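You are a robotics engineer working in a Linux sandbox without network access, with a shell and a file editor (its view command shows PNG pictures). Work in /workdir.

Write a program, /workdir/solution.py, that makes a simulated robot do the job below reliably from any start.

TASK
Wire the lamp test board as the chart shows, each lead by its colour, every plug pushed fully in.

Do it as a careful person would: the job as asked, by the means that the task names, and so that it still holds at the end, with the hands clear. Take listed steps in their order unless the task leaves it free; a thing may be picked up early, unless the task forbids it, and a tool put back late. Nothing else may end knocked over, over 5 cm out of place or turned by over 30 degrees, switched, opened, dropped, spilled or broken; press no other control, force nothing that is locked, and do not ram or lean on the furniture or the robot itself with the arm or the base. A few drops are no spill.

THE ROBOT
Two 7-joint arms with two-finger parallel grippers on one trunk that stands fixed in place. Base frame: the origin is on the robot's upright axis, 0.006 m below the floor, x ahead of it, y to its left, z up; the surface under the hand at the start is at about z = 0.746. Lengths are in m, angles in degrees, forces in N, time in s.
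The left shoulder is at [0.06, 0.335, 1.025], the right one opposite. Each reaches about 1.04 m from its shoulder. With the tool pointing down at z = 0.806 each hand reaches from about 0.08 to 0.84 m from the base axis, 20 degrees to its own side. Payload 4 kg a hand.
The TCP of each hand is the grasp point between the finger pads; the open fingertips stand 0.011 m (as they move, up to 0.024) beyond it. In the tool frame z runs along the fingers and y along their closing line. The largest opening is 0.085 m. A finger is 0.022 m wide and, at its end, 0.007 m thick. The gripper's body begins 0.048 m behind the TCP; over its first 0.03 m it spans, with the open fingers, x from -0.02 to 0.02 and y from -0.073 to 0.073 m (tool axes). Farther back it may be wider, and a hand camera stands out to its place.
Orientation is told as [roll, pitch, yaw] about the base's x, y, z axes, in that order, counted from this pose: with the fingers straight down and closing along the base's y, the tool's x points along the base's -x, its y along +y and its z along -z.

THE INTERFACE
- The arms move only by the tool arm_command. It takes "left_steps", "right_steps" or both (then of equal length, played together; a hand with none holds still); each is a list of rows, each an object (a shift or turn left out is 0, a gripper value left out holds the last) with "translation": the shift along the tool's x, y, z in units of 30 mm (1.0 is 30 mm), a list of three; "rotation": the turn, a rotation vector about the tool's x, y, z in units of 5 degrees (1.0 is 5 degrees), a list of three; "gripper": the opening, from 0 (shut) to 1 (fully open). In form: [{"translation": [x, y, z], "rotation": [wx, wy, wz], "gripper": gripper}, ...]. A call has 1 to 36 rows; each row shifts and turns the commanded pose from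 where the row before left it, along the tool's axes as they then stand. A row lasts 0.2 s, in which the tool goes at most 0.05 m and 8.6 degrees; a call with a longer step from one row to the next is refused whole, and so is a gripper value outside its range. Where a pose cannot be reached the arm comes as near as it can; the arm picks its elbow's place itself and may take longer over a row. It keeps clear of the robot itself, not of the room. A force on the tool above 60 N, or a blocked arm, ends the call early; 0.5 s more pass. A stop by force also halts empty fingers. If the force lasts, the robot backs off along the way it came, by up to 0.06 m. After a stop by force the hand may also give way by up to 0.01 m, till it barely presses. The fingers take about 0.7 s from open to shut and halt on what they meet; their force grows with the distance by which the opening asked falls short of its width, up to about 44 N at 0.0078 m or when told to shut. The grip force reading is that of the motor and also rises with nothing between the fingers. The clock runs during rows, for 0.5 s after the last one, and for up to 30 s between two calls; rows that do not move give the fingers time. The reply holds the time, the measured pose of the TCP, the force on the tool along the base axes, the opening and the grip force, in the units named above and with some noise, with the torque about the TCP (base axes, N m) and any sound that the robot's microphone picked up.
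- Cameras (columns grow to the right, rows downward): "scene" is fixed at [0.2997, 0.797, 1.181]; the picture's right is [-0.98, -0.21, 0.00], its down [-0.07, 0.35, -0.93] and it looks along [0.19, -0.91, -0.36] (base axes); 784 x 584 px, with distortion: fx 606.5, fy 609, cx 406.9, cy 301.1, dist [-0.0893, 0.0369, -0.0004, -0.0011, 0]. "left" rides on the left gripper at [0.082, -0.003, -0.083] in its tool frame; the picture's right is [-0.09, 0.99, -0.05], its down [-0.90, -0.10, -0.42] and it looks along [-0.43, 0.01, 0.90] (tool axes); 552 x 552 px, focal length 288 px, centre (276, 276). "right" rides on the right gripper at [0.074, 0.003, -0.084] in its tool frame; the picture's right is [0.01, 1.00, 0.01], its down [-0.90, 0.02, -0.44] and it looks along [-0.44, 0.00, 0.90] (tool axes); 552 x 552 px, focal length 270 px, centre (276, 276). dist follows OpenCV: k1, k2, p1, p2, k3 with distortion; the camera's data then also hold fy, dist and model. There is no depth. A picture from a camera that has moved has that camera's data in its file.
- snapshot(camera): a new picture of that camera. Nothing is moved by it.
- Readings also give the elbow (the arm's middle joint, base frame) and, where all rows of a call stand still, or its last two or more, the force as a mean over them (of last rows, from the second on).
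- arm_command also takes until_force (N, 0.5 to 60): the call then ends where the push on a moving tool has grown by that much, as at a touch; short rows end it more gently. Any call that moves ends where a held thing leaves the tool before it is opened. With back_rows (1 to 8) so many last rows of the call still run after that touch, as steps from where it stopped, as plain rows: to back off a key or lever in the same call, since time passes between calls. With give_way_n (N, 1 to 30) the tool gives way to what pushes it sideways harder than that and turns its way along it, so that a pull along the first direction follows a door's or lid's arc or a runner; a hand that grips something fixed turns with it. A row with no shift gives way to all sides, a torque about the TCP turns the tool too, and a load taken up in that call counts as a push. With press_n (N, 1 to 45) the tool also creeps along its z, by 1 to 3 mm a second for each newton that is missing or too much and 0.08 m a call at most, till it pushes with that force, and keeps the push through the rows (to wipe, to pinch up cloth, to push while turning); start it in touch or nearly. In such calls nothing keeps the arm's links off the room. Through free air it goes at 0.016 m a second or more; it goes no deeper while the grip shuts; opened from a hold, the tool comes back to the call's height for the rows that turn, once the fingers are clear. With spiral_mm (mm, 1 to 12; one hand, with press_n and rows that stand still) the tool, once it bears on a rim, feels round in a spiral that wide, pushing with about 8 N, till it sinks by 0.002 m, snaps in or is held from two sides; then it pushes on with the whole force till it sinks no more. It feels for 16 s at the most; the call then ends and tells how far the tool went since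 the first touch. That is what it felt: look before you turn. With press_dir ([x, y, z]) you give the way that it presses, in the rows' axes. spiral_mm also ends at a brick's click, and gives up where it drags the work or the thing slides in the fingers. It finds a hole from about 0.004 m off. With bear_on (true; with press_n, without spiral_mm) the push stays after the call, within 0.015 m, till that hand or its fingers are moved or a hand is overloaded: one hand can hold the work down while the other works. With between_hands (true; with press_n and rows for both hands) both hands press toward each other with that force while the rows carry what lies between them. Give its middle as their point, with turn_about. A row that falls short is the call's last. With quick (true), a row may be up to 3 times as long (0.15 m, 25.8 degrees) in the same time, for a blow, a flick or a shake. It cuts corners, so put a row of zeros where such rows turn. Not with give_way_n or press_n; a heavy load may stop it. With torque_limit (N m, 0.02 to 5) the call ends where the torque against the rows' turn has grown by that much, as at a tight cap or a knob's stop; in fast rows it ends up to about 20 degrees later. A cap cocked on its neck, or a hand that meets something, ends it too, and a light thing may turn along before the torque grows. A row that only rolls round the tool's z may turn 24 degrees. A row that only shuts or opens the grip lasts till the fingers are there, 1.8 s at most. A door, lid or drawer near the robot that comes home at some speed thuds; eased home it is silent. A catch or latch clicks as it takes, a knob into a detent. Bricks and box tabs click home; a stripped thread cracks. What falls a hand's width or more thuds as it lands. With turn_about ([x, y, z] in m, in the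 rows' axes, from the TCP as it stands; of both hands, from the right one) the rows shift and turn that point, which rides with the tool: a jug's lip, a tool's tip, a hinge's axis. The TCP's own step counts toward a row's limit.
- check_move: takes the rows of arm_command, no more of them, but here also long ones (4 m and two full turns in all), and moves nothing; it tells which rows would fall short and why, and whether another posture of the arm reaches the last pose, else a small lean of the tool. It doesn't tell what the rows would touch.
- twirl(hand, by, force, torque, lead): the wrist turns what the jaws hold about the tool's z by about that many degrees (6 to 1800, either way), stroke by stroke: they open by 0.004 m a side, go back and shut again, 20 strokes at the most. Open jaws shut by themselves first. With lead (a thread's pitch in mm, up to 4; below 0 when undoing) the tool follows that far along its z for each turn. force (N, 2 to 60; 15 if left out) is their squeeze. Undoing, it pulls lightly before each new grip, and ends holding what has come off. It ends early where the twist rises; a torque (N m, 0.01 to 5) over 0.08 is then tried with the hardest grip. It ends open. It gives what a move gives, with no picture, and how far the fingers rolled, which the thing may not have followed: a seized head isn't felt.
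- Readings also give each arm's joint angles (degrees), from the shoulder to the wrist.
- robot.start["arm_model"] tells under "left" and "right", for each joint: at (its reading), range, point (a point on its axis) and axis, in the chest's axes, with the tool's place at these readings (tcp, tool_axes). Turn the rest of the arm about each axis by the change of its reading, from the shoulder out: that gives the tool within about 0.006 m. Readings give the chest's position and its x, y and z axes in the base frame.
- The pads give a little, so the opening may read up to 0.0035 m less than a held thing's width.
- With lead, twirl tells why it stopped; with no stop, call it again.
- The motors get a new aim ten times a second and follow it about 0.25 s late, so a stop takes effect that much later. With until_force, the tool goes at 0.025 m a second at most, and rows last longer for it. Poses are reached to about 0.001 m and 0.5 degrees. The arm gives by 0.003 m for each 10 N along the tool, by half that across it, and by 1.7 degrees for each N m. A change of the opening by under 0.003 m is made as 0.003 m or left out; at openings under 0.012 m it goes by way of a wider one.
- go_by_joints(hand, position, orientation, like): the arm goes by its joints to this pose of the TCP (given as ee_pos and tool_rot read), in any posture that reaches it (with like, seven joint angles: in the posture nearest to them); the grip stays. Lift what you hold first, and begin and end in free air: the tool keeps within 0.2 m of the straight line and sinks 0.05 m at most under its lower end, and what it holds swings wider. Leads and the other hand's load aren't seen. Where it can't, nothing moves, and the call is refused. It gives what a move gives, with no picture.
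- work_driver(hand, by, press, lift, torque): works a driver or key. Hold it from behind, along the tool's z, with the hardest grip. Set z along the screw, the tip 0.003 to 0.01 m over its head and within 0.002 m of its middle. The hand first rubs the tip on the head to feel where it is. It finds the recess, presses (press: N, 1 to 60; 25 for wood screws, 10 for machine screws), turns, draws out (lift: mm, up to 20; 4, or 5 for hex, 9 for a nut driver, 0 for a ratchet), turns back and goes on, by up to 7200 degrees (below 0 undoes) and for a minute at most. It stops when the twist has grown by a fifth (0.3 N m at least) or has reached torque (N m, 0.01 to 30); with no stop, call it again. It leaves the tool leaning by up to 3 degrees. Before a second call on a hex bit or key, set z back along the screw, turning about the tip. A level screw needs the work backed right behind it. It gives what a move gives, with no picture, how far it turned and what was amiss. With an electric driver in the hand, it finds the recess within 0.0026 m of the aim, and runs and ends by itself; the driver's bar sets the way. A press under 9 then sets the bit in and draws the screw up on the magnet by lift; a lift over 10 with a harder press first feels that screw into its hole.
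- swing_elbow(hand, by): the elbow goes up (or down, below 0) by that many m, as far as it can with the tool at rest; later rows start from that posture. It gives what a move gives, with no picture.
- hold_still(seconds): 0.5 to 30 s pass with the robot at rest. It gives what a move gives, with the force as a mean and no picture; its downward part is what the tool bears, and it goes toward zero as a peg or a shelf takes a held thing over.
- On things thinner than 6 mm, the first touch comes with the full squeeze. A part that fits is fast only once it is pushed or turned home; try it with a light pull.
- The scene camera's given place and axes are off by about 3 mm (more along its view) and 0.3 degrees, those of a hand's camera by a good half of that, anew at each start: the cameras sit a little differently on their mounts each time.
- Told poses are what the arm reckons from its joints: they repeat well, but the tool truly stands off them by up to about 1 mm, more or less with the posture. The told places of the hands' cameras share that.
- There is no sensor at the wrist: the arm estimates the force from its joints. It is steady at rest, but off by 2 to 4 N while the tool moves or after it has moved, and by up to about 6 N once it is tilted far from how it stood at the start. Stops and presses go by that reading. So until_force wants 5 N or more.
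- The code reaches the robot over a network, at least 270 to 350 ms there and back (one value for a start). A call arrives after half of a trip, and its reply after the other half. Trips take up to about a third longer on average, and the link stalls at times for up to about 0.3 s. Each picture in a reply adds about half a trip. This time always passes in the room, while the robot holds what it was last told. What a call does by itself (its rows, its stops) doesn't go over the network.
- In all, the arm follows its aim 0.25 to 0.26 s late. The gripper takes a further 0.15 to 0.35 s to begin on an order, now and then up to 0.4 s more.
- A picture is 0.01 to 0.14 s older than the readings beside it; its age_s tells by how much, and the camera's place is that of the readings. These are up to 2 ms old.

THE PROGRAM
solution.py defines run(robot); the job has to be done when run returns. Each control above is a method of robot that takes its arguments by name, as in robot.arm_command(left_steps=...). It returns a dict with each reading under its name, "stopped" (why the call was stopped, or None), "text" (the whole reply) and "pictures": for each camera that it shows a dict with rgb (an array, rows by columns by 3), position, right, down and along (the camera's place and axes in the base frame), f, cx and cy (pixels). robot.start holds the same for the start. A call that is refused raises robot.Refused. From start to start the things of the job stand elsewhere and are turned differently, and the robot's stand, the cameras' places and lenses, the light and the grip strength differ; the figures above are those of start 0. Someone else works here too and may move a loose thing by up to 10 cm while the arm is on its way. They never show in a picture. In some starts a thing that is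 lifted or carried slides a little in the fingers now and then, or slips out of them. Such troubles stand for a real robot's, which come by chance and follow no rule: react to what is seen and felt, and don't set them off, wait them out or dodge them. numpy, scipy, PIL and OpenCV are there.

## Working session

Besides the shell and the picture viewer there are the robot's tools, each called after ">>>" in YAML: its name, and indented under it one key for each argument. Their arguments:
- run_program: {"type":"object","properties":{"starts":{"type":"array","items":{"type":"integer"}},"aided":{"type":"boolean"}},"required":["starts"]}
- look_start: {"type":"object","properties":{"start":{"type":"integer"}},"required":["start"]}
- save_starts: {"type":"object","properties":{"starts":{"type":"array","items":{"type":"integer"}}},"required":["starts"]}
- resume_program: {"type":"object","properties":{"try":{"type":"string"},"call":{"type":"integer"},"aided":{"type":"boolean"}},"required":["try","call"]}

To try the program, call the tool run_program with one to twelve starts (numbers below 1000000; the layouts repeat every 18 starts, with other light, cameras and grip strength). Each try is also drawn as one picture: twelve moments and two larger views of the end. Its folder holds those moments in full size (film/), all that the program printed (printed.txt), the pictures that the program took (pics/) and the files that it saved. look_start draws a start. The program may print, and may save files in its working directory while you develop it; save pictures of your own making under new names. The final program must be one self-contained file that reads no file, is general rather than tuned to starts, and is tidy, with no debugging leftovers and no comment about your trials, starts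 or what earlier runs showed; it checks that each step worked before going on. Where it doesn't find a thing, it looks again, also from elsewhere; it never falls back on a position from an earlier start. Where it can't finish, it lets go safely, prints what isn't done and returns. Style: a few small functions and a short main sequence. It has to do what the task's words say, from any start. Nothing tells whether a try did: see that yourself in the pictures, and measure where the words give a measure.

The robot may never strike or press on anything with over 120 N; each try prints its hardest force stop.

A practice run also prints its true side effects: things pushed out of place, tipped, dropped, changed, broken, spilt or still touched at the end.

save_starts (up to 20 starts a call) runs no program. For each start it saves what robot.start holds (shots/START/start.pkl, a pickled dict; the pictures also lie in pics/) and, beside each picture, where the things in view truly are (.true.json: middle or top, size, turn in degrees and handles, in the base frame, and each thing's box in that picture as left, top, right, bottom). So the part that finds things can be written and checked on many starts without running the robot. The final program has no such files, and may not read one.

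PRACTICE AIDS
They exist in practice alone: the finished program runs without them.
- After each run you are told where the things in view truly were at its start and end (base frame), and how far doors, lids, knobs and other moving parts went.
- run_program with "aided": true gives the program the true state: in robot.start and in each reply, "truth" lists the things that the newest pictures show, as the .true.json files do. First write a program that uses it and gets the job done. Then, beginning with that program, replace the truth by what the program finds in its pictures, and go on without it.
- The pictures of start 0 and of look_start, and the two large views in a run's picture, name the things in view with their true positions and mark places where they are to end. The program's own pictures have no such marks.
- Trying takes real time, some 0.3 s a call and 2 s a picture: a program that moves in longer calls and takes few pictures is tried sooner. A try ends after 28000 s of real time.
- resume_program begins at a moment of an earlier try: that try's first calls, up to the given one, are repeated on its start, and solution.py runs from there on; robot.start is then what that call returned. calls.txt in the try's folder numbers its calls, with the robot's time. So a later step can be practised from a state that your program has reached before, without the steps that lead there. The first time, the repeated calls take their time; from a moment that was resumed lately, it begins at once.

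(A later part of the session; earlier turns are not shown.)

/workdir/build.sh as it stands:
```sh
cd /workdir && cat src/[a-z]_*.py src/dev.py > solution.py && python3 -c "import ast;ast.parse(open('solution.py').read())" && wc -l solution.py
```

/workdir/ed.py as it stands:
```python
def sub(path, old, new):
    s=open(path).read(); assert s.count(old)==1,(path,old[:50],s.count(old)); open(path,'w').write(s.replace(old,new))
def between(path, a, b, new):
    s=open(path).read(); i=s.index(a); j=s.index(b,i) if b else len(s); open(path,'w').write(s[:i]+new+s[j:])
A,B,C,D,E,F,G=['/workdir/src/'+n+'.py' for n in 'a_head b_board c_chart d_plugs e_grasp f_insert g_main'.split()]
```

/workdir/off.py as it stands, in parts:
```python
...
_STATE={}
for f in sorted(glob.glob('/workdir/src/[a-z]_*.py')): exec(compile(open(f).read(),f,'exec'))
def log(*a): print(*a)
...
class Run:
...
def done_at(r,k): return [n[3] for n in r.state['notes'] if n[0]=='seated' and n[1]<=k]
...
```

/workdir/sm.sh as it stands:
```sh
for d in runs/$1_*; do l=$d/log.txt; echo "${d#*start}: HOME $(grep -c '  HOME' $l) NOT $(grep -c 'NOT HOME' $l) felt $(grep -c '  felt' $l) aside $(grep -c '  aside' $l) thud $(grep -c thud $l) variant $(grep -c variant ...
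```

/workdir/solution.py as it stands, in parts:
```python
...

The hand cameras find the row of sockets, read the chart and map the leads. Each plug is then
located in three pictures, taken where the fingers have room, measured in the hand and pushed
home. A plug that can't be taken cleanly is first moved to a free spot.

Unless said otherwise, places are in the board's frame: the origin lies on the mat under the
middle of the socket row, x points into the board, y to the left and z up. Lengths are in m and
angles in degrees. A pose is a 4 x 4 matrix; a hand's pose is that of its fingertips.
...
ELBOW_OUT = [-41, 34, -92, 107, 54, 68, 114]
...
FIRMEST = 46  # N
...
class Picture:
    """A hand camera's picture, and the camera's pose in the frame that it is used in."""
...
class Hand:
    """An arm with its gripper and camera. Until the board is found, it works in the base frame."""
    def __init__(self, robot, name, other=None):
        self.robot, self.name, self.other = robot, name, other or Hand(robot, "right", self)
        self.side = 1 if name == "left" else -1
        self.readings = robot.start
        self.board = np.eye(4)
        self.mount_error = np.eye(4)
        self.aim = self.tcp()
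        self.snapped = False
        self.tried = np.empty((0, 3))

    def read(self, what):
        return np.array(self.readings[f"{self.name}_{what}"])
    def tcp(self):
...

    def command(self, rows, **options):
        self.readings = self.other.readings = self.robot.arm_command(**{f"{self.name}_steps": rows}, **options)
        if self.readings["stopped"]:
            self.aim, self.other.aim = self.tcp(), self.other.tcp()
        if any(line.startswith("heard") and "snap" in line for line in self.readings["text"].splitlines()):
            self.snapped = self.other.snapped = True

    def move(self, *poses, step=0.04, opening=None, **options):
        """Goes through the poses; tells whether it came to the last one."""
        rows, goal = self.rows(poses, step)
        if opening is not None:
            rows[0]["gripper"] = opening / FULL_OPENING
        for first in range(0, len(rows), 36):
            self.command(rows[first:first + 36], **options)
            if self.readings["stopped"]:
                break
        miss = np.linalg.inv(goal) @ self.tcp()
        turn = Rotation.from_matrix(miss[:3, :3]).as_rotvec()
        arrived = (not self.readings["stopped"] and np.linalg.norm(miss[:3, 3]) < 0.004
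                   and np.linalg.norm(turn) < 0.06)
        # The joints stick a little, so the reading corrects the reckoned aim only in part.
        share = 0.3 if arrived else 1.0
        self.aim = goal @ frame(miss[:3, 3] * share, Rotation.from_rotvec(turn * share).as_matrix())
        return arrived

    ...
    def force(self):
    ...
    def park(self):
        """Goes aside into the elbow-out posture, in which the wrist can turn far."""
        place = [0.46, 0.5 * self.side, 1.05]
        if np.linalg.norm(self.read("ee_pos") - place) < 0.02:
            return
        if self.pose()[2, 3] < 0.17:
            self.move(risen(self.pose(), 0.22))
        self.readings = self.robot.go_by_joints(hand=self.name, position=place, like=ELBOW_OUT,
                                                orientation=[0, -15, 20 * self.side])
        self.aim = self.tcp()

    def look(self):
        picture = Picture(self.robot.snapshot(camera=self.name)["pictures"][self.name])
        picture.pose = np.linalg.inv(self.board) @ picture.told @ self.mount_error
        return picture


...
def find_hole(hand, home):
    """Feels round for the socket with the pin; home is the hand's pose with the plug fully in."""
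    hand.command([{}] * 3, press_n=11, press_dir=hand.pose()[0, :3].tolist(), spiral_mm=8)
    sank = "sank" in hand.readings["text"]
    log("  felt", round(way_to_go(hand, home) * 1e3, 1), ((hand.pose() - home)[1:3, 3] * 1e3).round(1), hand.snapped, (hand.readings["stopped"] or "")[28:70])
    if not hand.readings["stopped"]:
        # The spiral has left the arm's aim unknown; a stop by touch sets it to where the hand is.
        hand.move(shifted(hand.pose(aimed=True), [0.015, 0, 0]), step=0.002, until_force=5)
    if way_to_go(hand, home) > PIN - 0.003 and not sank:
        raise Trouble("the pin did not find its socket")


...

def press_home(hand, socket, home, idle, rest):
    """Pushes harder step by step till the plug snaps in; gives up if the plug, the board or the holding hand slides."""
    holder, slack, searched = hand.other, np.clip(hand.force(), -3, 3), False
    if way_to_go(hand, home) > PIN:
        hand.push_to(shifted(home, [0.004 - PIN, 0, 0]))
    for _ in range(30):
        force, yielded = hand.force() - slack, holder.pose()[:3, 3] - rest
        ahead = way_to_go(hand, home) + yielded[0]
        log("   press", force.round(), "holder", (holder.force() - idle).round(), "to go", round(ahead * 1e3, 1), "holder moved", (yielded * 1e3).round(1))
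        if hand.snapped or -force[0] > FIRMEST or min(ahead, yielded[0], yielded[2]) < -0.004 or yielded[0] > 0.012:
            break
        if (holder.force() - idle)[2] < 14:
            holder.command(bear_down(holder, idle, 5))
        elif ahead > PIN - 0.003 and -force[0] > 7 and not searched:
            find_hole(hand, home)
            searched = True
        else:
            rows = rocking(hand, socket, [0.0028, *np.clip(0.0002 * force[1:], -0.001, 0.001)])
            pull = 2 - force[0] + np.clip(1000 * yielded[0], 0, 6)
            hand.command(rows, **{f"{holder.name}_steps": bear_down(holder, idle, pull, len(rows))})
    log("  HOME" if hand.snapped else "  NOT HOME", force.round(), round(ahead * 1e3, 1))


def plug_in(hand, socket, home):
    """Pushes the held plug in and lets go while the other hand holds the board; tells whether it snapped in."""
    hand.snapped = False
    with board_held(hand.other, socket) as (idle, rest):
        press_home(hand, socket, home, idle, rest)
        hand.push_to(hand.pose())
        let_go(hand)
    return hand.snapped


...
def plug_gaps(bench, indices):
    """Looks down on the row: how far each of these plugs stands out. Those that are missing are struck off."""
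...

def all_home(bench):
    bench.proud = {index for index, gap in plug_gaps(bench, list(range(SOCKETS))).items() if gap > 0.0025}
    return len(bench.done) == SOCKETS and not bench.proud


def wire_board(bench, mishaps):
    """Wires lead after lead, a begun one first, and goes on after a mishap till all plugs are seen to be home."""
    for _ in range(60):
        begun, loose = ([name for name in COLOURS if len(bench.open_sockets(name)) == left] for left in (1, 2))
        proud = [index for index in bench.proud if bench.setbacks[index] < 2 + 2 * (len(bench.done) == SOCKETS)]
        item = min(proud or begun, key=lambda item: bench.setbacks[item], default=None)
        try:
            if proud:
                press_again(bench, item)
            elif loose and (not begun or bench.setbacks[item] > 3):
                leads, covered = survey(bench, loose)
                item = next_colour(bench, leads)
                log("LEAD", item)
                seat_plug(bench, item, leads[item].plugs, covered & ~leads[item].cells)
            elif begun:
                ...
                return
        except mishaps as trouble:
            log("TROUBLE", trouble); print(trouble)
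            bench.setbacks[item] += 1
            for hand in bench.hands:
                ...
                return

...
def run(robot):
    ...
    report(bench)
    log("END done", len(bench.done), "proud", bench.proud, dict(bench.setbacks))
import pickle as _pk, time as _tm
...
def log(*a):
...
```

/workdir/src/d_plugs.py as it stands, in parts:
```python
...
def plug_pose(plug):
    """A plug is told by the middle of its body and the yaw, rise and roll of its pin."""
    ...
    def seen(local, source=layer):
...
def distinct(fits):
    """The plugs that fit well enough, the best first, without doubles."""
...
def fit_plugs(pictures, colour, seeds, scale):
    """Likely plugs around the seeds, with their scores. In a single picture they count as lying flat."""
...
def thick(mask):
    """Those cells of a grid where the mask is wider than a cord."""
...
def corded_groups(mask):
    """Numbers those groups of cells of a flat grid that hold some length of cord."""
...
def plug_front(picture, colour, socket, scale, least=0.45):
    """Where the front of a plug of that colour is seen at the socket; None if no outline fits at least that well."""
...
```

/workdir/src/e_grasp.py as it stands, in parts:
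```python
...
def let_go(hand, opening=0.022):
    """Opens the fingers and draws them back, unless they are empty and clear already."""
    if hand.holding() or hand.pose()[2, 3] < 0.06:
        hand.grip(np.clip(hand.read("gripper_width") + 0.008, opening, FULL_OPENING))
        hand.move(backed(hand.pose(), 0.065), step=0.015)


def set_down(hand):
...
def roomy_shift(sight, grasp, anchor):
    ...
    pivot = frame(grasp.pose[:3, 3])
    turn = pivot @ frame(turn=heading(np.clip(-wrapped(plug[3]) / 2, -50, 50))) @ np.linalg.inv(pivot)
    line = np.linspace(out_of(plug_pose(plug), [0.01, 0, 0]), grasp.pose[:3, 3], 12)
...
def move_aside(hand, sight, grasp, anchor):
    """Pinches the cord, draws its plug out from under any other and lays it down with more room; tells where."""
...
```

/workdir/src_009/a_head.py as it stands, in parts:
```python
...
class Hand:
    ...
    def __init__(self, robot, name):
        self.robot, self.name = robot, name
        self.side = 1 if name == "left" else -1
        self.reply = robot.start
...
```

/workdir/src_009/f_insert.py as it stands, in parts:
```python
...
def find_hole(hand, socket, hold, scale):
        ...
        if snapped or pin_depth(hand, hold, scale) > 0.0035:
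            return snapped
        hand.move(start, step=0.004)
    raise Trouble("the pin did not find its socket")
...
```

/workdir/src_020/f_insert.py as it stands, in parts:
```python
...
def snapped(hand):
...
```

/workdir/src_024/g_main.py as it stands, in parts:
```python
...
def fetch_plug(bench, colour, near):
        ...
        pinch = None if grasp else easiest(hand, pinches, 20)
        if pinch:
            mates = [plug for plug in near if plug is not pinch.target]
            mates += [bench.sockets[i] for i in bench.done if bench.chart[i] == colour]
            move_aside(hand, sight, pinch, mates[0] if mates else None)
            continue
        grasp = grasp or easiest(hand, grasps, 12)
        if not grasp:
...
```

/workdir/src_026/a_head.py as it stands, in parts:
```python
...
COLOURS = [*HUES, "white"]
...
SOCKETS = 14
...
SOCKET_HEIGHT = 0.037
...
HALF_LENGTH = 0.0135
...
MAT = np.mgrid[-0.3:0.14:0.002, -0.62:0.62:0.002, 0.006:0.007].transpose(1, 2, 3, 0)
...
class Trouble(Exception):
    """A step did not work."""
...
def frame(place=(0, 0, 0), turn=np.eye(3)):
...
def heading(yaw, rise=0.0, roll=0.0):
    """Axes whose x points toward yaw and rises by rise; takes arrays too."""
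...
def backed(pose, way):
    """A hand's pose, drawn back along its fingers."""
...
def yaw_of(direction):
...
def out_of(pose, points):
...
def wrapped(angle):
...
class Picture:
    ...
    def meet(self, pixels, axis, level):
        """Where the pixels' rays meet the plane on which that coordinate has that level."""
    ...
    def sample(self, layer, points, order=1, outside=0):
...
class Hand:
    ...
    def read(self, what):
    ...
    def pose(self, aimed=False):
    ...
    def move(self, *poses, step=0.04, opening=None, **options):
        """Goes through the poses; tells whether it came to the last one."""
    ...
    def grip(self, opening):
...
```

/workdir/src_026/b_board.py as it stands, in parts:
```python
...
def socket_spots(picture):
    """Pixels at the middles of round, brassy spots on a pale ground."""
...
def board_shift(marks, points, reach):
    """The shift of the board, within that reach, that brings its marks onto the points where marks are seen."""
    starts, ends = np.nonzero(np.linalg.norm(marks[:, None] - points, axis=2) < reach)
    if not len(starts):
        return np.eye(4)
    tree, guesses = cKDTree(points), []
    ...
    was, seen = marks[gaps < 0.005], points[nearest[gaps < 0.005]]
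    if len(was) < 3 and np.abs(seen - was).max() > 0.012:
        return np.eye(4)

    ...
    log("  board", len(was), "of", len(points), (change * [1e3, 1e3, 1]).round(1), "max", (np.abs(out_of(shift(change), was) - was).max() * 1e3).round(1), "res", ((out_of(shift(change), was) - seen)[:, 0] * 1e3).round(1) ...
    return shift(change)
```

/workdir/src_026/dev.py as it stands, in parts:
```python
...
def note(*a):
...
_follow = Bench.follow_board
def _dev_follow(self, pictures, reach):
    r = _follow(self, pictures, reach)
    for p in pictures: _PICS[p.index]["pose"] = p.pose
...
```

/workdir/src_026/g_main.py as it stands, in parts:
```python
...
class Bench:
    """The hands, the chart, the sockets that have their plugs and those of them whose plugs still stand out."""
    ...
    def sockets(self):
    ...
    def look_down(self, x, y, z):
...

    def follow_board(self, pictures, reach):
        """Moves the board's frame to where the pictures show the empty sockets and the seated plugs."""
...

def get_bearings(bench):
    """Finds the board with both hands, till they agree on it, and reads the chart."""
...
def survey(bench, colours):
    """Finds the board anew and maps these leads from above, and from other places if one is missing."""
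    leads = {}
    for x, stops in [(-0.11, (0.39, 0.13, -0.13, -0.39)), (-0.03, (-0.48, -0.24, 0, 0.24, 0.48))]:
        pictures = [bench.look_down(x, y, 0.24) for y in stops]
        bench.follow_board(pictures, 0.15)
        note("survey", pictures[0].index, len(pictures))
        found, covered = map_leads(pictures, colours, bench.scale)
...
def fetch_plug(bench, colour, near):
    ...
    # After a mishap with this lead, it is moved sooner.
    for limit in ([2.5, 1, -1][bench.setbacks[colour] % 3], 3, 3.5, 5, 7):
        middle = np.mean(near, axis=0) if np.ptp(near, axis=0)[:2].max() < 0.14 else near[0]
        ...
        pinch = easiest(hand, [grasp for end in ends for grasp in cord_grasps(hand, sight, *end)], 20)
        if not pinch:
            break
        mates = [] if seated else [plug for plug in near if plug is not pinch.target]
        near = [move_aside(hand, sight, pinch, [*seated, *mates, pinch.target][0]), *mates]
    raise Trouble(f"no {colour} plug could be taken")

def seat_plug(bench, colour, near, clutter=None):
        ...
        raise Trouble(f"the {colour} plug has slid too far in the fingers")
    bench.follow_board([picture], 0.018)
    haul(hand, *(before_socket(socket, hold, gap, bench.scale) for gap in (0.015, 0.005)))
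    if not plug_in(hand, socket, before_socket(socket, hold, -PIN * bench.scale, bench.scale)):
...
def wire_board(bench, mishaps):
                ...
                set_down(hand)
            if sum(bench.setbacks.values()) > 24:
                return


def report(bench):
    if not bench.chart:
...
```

View /workdir/v/a.png

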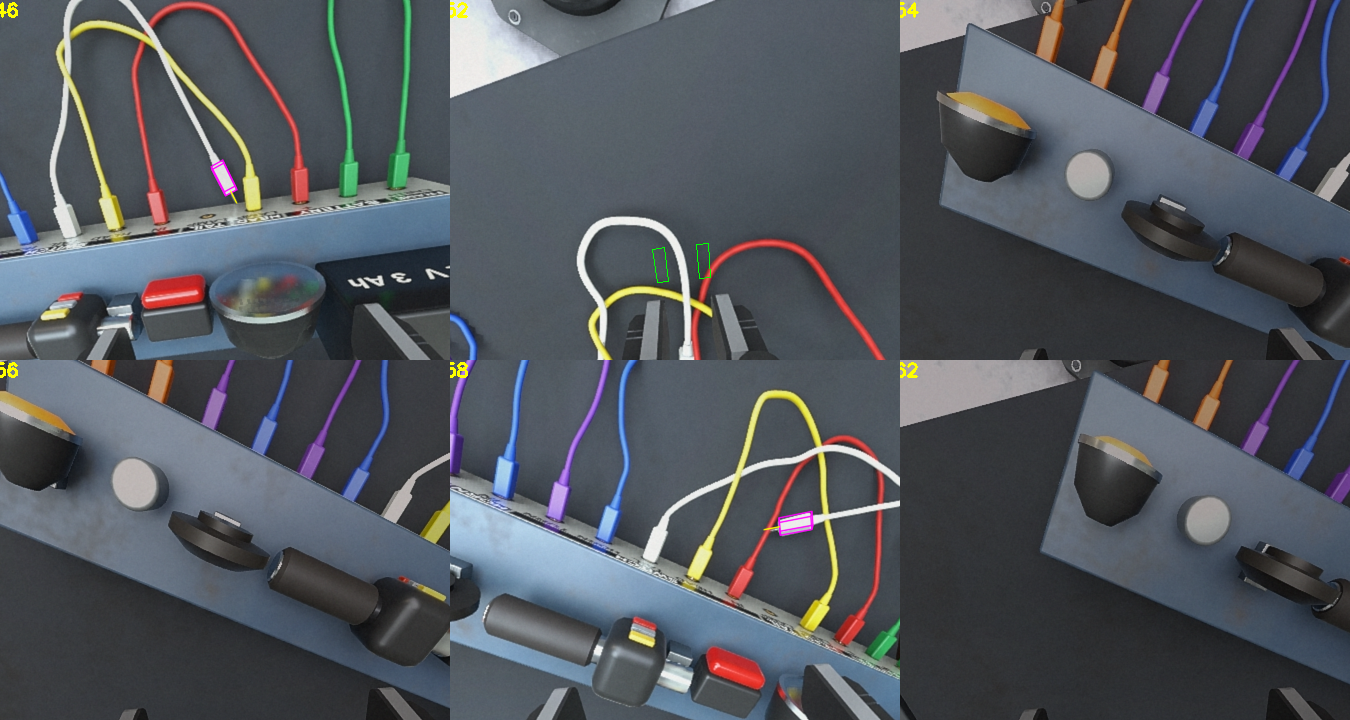

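```bash
cd /workdir && cat > /tmp/p11.py <<'EOF'
import sys; sys.path.insert(0,'/workdir')
from ed import *
sub(E,'''"""Opens the fingers and draws them back, unless they are empty and clear already."""''','''"""Opens the fingers a little, draws them back and opens them wider, so that no lead stays wedged in them."""''')
sub(E,"        hand.move(backed(hand.pose(), 0.065), step=0.015)\n","        hand.move(backed(hand.pose(), 0.065), step=0.015)\n        hand.grip(0.045)\n")
sub(B,'''"""The shift of the board, within that reach, that brings its marks onto the points where marks are seen."""''','''"""The shift of the board, within that reach, that brings its marks onto the points, and how many meet one."""''')
sub(B,"    if not len(starts):\n        return np.eye(4)","    if not len(starts):\n        return np.eye(4), 0")
sub(B,"> 0.012:\n        return np.eye(4)","> 0.012:\n        return np.eye(4), 0")
sub(B,"    return shift(change)\n","    return shift(change), len(was)\n")
s=open(D).read().rstrip('\n')+'''


def fronts_anywhere(picture, colour, scale):
    """The fronts of all plugs of that colour in the picture, supposing that they are as high as the sockets."""
    cells = MAT * [1, 1, 0] + [0, 0, SOCKET_HEIGHT * scale]
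    groups = corded_groups(picture.sample(picture.labels, cells, order=0, outside=-1) == COLOURS.index(colour))
    plugs = distinct(fit_plugs([picture], colour, cells[thick(groups)], scale))
    return [out_of(plug_pose(plug), [HALF_LENGTH * scale, 0, 0]) for plug in plugs]


'''
open(D,'w').write(s)
between(G,"    def follow_board(","def get_bearings",'''    def follow_board(self, pictures, reach, lost=False):
        """Moves the board's frame to where the pictures show empty sockets and seated plugs; tells how many."""
        marks = self.sockets
        points = [picture.meet(socket_spots(picture), 2, marks[0, 2]) for picture in pictures]
        for index in self.done:
            colour = self.chart[index]
            raised = [0, 0, 1 + COLOURS.index(colour)]  # Each colour gets its own level, and pairs only with itself.
            for picture in [] if index in self.proud else pictures:
                fronts = (fronts_anywhere(picture, colour, self.scale) if lost
                          else [plug_front(picture, colour, marks[index], self.scale, 0.8)])
                points += [front + raised for front in fronts if front is not None]
            marks[index] += raised
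        shift, count = board_shift(marks, np.vstack(points), reach)
        for hand in self.hands:
            hand.board = hand.board @ shift
        for picture in pictures:
            picture.pose = np.linalg.inv(shift) @ picture.pose
        return count

    def overview(self, x=-0.11, stops=(0.39, 0.13, -0.13, -0.39)):
        """Looks down on the whole mat and finds the board anew, even if it was moved."""
        pictures = [self.look_down(x, y, 0.24) for y in stops]
        if self.follow_board(pictures, 0.15) < SOCKETS / 2:
            self.follow_board(pictures, 0.3, lost=True)
        return pictures


''')
between(G,"    for x, stops in [(-0.11","        note(\"survey\"",'''    for view in [(), (-0.03, (-0.48, -0.24, 0, 0.24, 0.48))]:
        pictures = bench.overview(*view)
''')
sub(G,'"""Finds the board anew and maps these leads from above, and from other places if one is missing."""','"""Maps these leads from above, and from other places if one is missing."""')
sub(G,'''        if not pinch:
            break
        mates = [] if seated else [plug for plug in near if plug is not pinch.target]
        near = [move_aside(hand, sight, pinch, [*seated, *mates, pinch.target][0]), *mates]
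''','''        if pinch:
            mates = [] if seated else [plug for plug in near if plug is not pinch.target]
            near = [move_aside(hand, sight, pinch, [*seated, *mates, pinch.target][0]), *mates]
        elif not near:
            break
''')
sub(G,"3, 3.5, 5, 7):","3, 3.5, 5, 8):")
sub(G,"    bench.follow_board([picture], 0.018)\n","    if not bench.follow_board([picture], 0.018) and len(bench.done) < SOCKETS / 2:\n        raise Trouble(\"the board is not where it was\")\n")
sub(G,"            if sum(bench.setbacks.values()) > 24:\n                return\n","            if sum(bench.setbacks.values()) > 24:\n                return\n            with suppress(*mishaps):\n                bench.overview()\n")
sub('/workdir/src/dev.py',"def _dev_follow(self, pictures, reach):\n    r = _follow(self, pictures, reach)","def _dev_follow(self, pictures, reach, **k):\n    r = _follow(self, pictures, reach, **k)")
EOF
python3 /tmp/p11.py && sh build.sh && python3 names.py; echo "lookouts without board:"; grep -h -v "  front" runs/026*/log.txt | grep -A1 "  unmoved" | grep -c "   cmd"; echo "lookout counts"; grep -h -v "  front" runs/02[46]*/log.txt | grep -A1 "  unmoved" | grep "  board" | awk '{print $3}' | sort -n | uniq -c | tr '\n' ';'; echo; for s in 94 105 106 107; do grep -v "  front" runs/026_start$s/log.txt | grep -B5 "came down" | grep "  grasp\|: 8}" | sed 's/ q .*//; s/{.until_force.: /{/; s/cmd [0-9.]* //' | cut -c1-100 | sed "s/^/$s /"; done
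```

```text
1383 solution.py
undefined set()
unused {'_tm'}
lookouts without board:
1
lookout counts
      4 2;      6 3;     25 4;     56 5;     76 6;     74 7;     30 8;      4 9;      1 10;
94 [p116]   grasp 2.27 [-129.3   39.8    2.8] yaw -62 open 24.6
94 [p117]    r 5 {8} [-128.9   42.3   13.7] [  0.1 -10.4 -78.3] F [ 2. -1.  1.] w 0.0249
94 [p121]   grasp 3.83 [-128.9   39.7    2.6] yaw -62 open 24.7
94 [p121]   grasp 2.2 [-141.3   66.5    1.8] yaw -61 open 15.1
94 [p122]    r 5 {8} [-142.    66.9   12.3] [ -0.2  -2.  -76.9] F [ 1.  0. -0.] w 0.0151
105 [p124]   grasp 3.36 [-114.6  -31.6    3.3] yaw 36 open 18.8
105 [p125]    l 4 {8} [-115.6  -33.5   12.6] [ -0.2 -13.   43.2] F [ 2. -1.  1.] w 0.0187
105 [p141]   grasp 3.33 [-101.8  -72.6    3.4] yaw 29 open 19.2
105 [p142]    l 4 {8} [-103.3  -73.9   13.3] [ -0.4 -13.4  36.2] F [ 1. -1. -1.] w 0.0191
106 [p73]   grasp 2.15 [-55.6  81.    3.8] yaw -19 open 21.6
106 [p74]    l 5 {8} [-55.8  81.1  11.8] [  0.1 -16.1 -23.4] F [-1. -2.  3.] w 0.0216
107 [p77]   grasp 1.63 [-65.3  74.3   4.1] yaw -42 open 21.0
107 [p78]    l 5 {8} [-65.3  75.6  11.4] [  0.2 -17.6 -37.6] F [ 2. -0.  4.] w 0.0209
```

```bash
cd /workdir && python3 - <<'EOF'
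from ed import *
sub(G," and len(bench.done) < SOCKETS / 2:\n        raise Trouble(\"the board is not",":\n        raise Trouble(\"the board is not")
EOF
cat > t10.py <<'EOF'
from off import *
import off,time
off.log=lambda *a: print(*a) if a[0]=='  board' else None
class H: board=np.eye(4)
def bench(r,k):
    b=Bench.__new__(Bench); b.hands=[H()]; b.scale=r.scale; b.chart="green green red yellow white red yellow white blue purple blue purple orange orange".split(); b.done=set(done_at(r,k)); b.proud=set(); return b
r=Run('026_start98'); b=bench(r,160); P=[r[i] for i in(160,161,162)]; t=time.time()
print(b.follow_board(P,0.15), b.follow_board(P,0.3,lost=True), round(time.time()-t,1)); b.follow_board(P,0.03)
r=Run('026_start105'); sv=[n[1] for n in r.state['notes'] if n[0]=='survey']
for k,sh in zip(sv[1::2],[(0.03,0.08,5),(-0.02,0.041,0),(0.05,-0.06,-8),(0,0.08,0)]):
    b=bench(r,k); P=[r[k+i] for i in range(4)]
    for p in P: p.pose=frame([*sh[:2],0],heading(sh[2]))@p.pose
    print(k,len(b.done),sh); t=time.time()
    if b.follow_board(P,0.15)<7: b.follow_board(P,0.3,lost=True)
    print('   ->',b.hands[0].board[:2,3],round(yaw_of(b.hands[0].board[:3,0]),1),round(time.time()-t,1),'s')
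EOF
python3 t10.py | cut -c1-70; grep "TROUBLE\|LEAD\|TAKEN\| aside" runs/026_start105/log.txt | cut -c1-60 | tr -s ' ' | tr '\n' ';'
```

```text
  board 10 of 39 [-95.7 125.2 -29.3] max 186.0 res [-0.4  0.2  0.1 -0.
0 10 7.6
  board 8 of 13 [-0.1 -0.1  0.1] max 0.4 res [-0.1 -0.3  0.6 -0.1 -0.2
30 2 (0.03, 0.08, 5)
  board 12 of 34 [29.8 79.7  5. ] max 80.7 res [ 0.1 -0.1  0.2 -0.1 -0
   -> [0.0298 0.0797] 5.0 0.9 s
84 6 (-0.02, 0.041, 0)
  board 9 of 26 [-19.6  41.   -0.1] max 41.0 res [ 0.3 -0.1 -0.2 -0.2 
   -> [-0.0196  0.041 ] -0.1 1.3 s
156 10 (0.05, -0.06, -8)
  board 4 of 15 [ 49.5 -59.8  -7.8] max 58.9 res [-0.3 -0.2  0.1  0.2]
  board 14 of 89 [ 0.4 -0.3 -0.2] max 1.2 res [-0.3 -0.3  0.  -0.   0.
   -> [ 0.0499 -0.0601] -8.0 9.7 s
[p19] LEAD green;[p23] TAKEN green left socket 0 side -1;[p29] TAKEN green left socket 1 side -1;[p34] LEAD white;[p38] TAKEN white left socket 4 side -1;[p44] aside [-136. 48. -0.] [-196. 118. -0.];[p48] aside [-148. 67. 5.] [-178. 167. 5.];[p52] aside [-106. 137. 4.] [-196. 217. 4.];[p56] aside [-120. 133. 14.] [-120. 73. 14.];[p60] TAKEN white left socket 7 side -1;[p65] LEAD red;[p69] TAKEN red left socket 2 side -1;[p75] aside [-104. 91. -0.] [-119. 151. -0.];[p79] aside [-91. 98. -0.] [-181. 88. -0.];[p83] TAKEN red left socket 5 side -1;[p88] LEAD yellow;[p92] TAKEN yellow left socket 3 side -1;[p98] TAKEN yellow left socket 6 side -1;[p103] LEAD blue;[p107] TAKEN blue right socket 10 side 1;[p113] aside [-190. -116. 42.] [-250. -76. 42.];[p117] aside [-161. -55. -0.] [-131. -85. -0.];[p121] aside [-136. -81. -0.] [-151. -51. -0.];[p125] TROUBLE the fingers came down on something;[p130] aside [-158. -61. -0.] [-128. -91. -0.];[p134] aside [-132. -87. 2.] [-162. -57. 2.];[p138] aside [-145. -57. -0.] [-145. -97. -0.];[p142] TROUBLE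 the fingers came down on something;[p147] aside [-144. -93. -0.] [-174. -53. -0.];[p151] aside [-187. -89. -0.] [-157. -109. -0.];[p155] TAKEN blue left socket 8 side -1;[p160] LEAD orange;[p164] TAKEN orange right socket 13 side 1;[p170] TAKEN orange right socket 12 side -1;[p175] LEAD purple;[p179] aside [-135. -136. -0.] [-135. -166. -0.];[p183] TAKEN purple right socket 11 side 1;[p189] TAKEN purple left socket 9 side -1;
```

```bash
cd /workdir && grep -v "   cmd\|  front\|   park" runs/026_start105/log.txt | awk -F'[]p]' '$2>=112 && $2<=137 || $2>=43 && $2<=56' | grep "  plug\|  grasp" | tr -s ' ' | cut -c1-62 | tr '\n' ';'; python3 vm.py 026_start105:114 026_start105:118 026_start105:122 026_start105:41 026_start105:45 026_start105:49
```

```text
[p43] plug 1.36 [-147.3 0.5 7.1 -100.8 -3.6 15.4];[p43] plug 0.52 [-46.8 81.3 78.5 4.1 -13.9 18. ];[p43] grasp 4.01 [-146.5 4.4 3.2] yaw -91 open 29.7;[p43] grasp 1.06 [-135.9 47.6 -0.1] yaw 74 open 18.6;[p47] plug 1.34 [-176.6 51.4 8.1 -151.3 -14.9 2.1];[p47] grasp 7.99 [-173.2 53.2 3.1] yaw -129 open 33.4;[p47] grasp 0.85 [-147.6 67.1 5.4] yaw 29 open 18.6;[p51] plug 1.32 [-165.2 46.3 9. -143.7 -19.1 1.6];[p51] grasp 5.16 [-162.1 48.5 4.3] yaw -122 open 33.3;[p51] grasp 4.57 [-105.5 137.1 4.2] yaw 88 open 18.6;[p55] plug 1.07 [-75.1 107.1 8.6 -24.5 -18.3 13.1];[p55] grasp 15.48 [-76. 107.5 2.9] yaw -3 open 35.1;[p55] grasp 5.69 [-119.5 133.3 14.3] yaw -32 open 18.6;[p112] plug 0.88 [-145. -75.5 19.3 -174. 43.2 -20.7];[p112] grasp 30.36 [-142.1 -75.2 10.6] yaw -152 open 36.1;[p112] grasp 3.6 [-189.7 -116.2 41.5] yaw 67 open 18.6;[p116] plug 1.18 [-135.9 -32.7 5.7 44.3 -1.9 3.2];[p116] grasp 3.26 [-141.6 -38.3 3.5] yaw 22 open 33.6;[p116] grasp 1.3 [-161.2 -54.6 -0.1] yaw 38 open 18.6;[p120] plug 1.2 [-100.7 -66.4 6.4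 25.7 -3.3 2.1];[p120] grasp 6.23 [-107.9 -69.8 3.2] yaw 4 open 33.4;[p120] grasp 1.6 [-136.5 -80.7 -0.1] yaw 18 open 18.6;[p124] plug 1.2 [-112.4 -32.8 6.7 35.9 -2.9 0.1];[p124] grasp 3.36 [-114.6 -31.6 3.3] yaw 36 open 18.8;[p126] plug 1.01 [-112.2 -32.5 6. 34.9 0. 0. ];[p126] plug 0.78 [ -8.6 -136.7 6. -2.5 0. 0. ];[p129] plug 1.21 [-112.9 -33.3 6.7 35.8 -3.7 -0.2];[p129] grasp 3.25 [-120.7 -36.1 3.2] yaw 36 open 18.9;[p129] grasp 1.85 [-158.4 -61.4 -0.1] yaw 30 open 18.6;[p133] plug 1.17 [-80.2 -74.5 7.1 17.5 -5.1 2.4];[p133] grasp 10.52 [-84.7 -73.5 2.9] yaw 17 open 19.2;[p133] grasp 2.36 [-132.2 -86.6 1.8] yaw 11 open 18.6;[p137] plug 1.17 [-106. -36.8 6.6 31.4 -2.8 1.5];[p137] grasp 4.68 [-108. -35.4 2. ] yaw 31 open 19.1;[p137] grasp 1.8 [-144.7 -56.7 -0.1] yaw 24 open 18.6;
```

View /workdir/v/a.png

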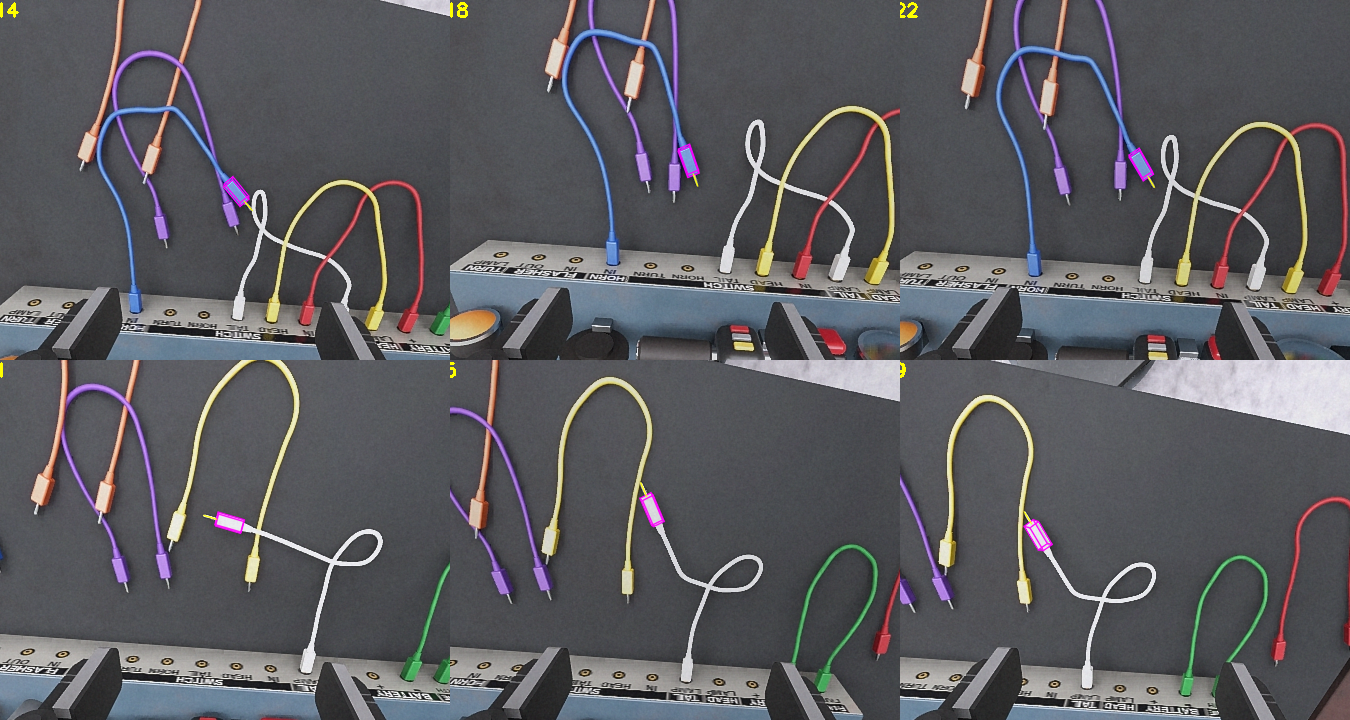

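```bash
cd /workdir && python3 - <<'EOF'
from ed import *
sub(E,"heading(np.clip(-wrapped(plug[3]) / 2, -50, 50))","heading(np.interp(wrapped(plug[3]), [-100, -50, 50, 100], [50, 0, 0, -50]))")
sub(E,"    turn = pivot @ frame(turn=heading(np.interp(wrapped(plug[3]), [-100, -50, 50, 100], [50, 0, 0, -50]))) @ np.linalg.inv(pivot)\n","    toward_board = np.interp(wrapped(plug[3]), [-100, -50, 50, 100], [50, 0, 0, -50])\n    turn = pivot @ frame(turn=heading(toward_board)) @ np.linalg.inv(pivot)\n")
EOF
sh build.sh; grep "GAPS\|HOME\|TAKEN" runs/026_start100/log.txt | tail -6 | cut -c1-170; grep "   press" runs/026_start100/log.txt | tail -5 | cut -c1-90; grep -h "heard" runs/026*/log.txt | grep -o "heard[^']*" | sed 's/[0-9.]\+/N/g' | sort | uniq -c
```

```text
1384 solution.py
[p131] TAKEN red left socket 5 side -1
[p132]   HOME [-4.  0.  0.] 0.8
[p141]   GAPS {0: 0.6, 1: -0.5, 2: 0.0, 3: -0.9, 5: -0.7, 6: -0.9, 7: 0.7, 8: -0.2, 9: -0.1, 10: 0.4, 11: -0.1, 12: -0.3, 13: -0.6}
[p146] TAKEN white left socket 4 side -1
[p147]   HOME [-3. -1.  1.] -1.0
[p156]   GAPS {0: 0.5, 1: -0.7, 2: 0.3, 3: -0.8, 4: 0.0, 5: -0.4, 6: -0.3, 7: 1.0, 8: 0.2, 9: 0.1, 10: 0.6, 11: 0.1, 12: 0.1, 13: 0.3}
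[p147]    press [-1.  1.  0.] holder [ 2. -1. 28.] to go 11.0 holder moved [0. 0. 0.]
[p147]    press [ 1.  0. -4.] holder [ 2. -0. 31.] to go 7.1 holder moved [-0.1 -0.   0.1]
[p147]    press [-3.  0. -2.] holder [-0. -3. 34.] to go 5.0 holder moved [-0.1 -0.   0.1]
[p147]    press [-4. -0. -1.] holder [ 4.  1. 34.] to go 3.2 holder moved [-0.2 -0.   0.1]
[p147]    press [-3. -1.  1.] holder [ 5.  1. 34.] to go -1.0 holder moved [-0.1 -0.   0.1
      1 heard: pop
    140 heard: snap
```

```bash
cd /workdir && cat > /tmp/p12.py <<'EOF'
import sys; sys.path.insert(0,'/workdir')
from ed import *
between(A,"The hand cameras find","Unless said otherwise",'''The hand cameras find the row of sockets, read the chart and map the leads. Each plug is then
located in three pictures, taken where the fingers have room, measured in the hand and rocked
home till it snaps, while the other hand holds the board. A plug that can't be taken cleanly is
first moved to a free spot by its cord. Last, the whole row is looked over and put right.

''')
sub(A,"        self.snapped = False\n","        self.heard = other.heard if other else Counter()\n")
sub(A,"        self.robot, self.name, self.other = robot, name, other or Hand(robot, \"right\", self)\n","        self.robot, self.name = robot, name\n")
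sub(A,"        self.tried = np.empty((0, 3))\n","        self.tried = np.empty((0, 3))\n        self.other = other or Hand(robot, \"right\", self)\n")
between(A,"    def command(self","    def move(self",'''    def listen(self, reply):
        """Counts the plugs that are heard to snap in or to pop out, and passes the reply on."""
        lines = [line for line in reply["text"].splitlines() if line.startswith("heard")]
        self.heard.update(sound for line in lines for sound in ("snap", "pop") if sound in line)
        return reply

    def command(self, rows, **options):
        reply = self.robot.arm_command(**{f"{self.name}_steps": rows}, **options)
        self.readings = self.other.readings = self.listen(reply)
        if reply["stopped"]:
            self.aim, self.other.aim = self.tcp(), self.other.tcp()

''')
sub(A,'''        self.readings = self.robot.go_by_joints(hand=self.name, position=place, like=ELBOW_OUT,
                                                orientation=[0, -15, 20 * self.side])''','''        self.readings = self.listen(self.robot.go_by_joints(hand=self.name, position=place, like=ELBOW_OUT,
                                                            orientation=[0, -15, 20 * self.side]))''')
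sub(A,'Picture(self.robot.snapshot(camera=self.name)["pictures"][self.name])','Picture(self.listen(self.robot.snapshot(camera=self.name))["pictures"][self.name])')
sub(F,'''"""Pushes harder step by step till the plug snaps in; gives up if the plug, the board or the holding hand slides."""
    holder, slack, searched = hand.other, np.clip(hand.force(), -3, 3), False''','''"""Pushes harder step by step, unless the plug, the board or the holding hand slides; tells whether it snapped."""
    holder, slack, snaps, searched = hand.other, np.clip(hand.force(), -3, 3), hand.heard["snap"], False''')
sub(F,'''        if hand.snapped or -force[0] > FIRMEST or min(ahead, yielded[0], yielded[2]) < -0.004 or yielded[0] > 0.012:
''','''        sliding = min(ahead, yielded[0], yielded[2]) < -0.004 or yielded[0] > 0.012
        if hand.heard["snap"] > snaps or -force[0] > FIRMEST or sliding:
''')
sub(F,'''    log("  HOME" if hand.snapped else "  NOT HOME", force.round(), round(ahead * 1e3, 1))
''','''    log("  HOME" if hand.heard["snap"] > snaps else "  NOT HOME", force.round(), round(ahead * 1e3, 1))
    return hand.heard["snap"] > snaps
''')
sub(F,".round(1), hand.snapped, (",".round(1), (")
sub(F,"    hand.snapped = False\n","")
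sub(F,"        press_home(hand, socket, home, idle, rest)\n","        snapped = press_home(hand, socket, home, idle, rest)\n")
sub(F,"    return hand.snapped\n","    return snapped\n")
between(G,"def all_home(","def wire_board",'''def all_home(bench):
    """Looks the row over. If a plug was heard to pop out, the one that stands out most is under suspicion."""
    gaps = plug_gaps(bench, list(range(SOCKETS)))
    bench.proud = {index for index, gap in gaps.items() if gap > 0.0028}
    heard = bench.hands[0].heard
    if not bench.proud and heard["snap"] - heard["pop"] < len(gaps):
        suspects = [index for index, gap in gaps.items() if gap > 0.001 and not bench.setbacks[index]]
        bench.proud = set(sorted(suspects, key=gaps.get)[-1:])
    return len(bench.done) == SOCKETS and not bench.proud


''')
sub(G,'log("TROUBLE", trouble); print(trouble)','log("TROUBLE", trouble)\n            print(trouble)')
sub(G,'dict(bench.setbacks))','dict(bench.setbacks), dict(bench.hands[0].heard))')
EOF
python3 /tmp/p12.py && cat > make_final.py <<'EOF'
"""Builds final.py: the sources without the logging lines."""
import glob,re,ast
s=''.join(open(f).read() for f in sorted(glob.glob('/workdir/src/[a-z]_*.py')))
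s='\n'.join(l for l in s.split('\n') if not re.match(r'\s*(log\(|note\(|_STATE)',l))
s=re.sub(r'\n{4,}','\n\n\n',s).rstrip('\n')+'\n'
ast.parse(s); assert not re.search(r'\blog\(|\bnote\(|_STATE|\.index\b(?!\()',s)
open('/workdir/final.py','w').write(s); print(s.count('\n'),'lines; longest',max(map(len,s.split('\n'))))
EOF
python3 make_final.py; sh build.sh; python3 names.py; grep -n snapped src/*.py | cut -c1-90; rm -rf src_027; cp -r src src_027
```

```text
1341 lines; longest 120
1399 solution.py
undefined set()
unused {'_tm'}
src/f_insert.py:89:    """Pushes harder step by step, unless the plug, the board or the ho
src/f_insert.py:114:    """Pushes the held plug in and lets go while the other hand holds 
src/f_insert.py:116:        snapped = press_home(hand, socket, home, idle, rest)
src/f_insert.py:119:    return snapped
```

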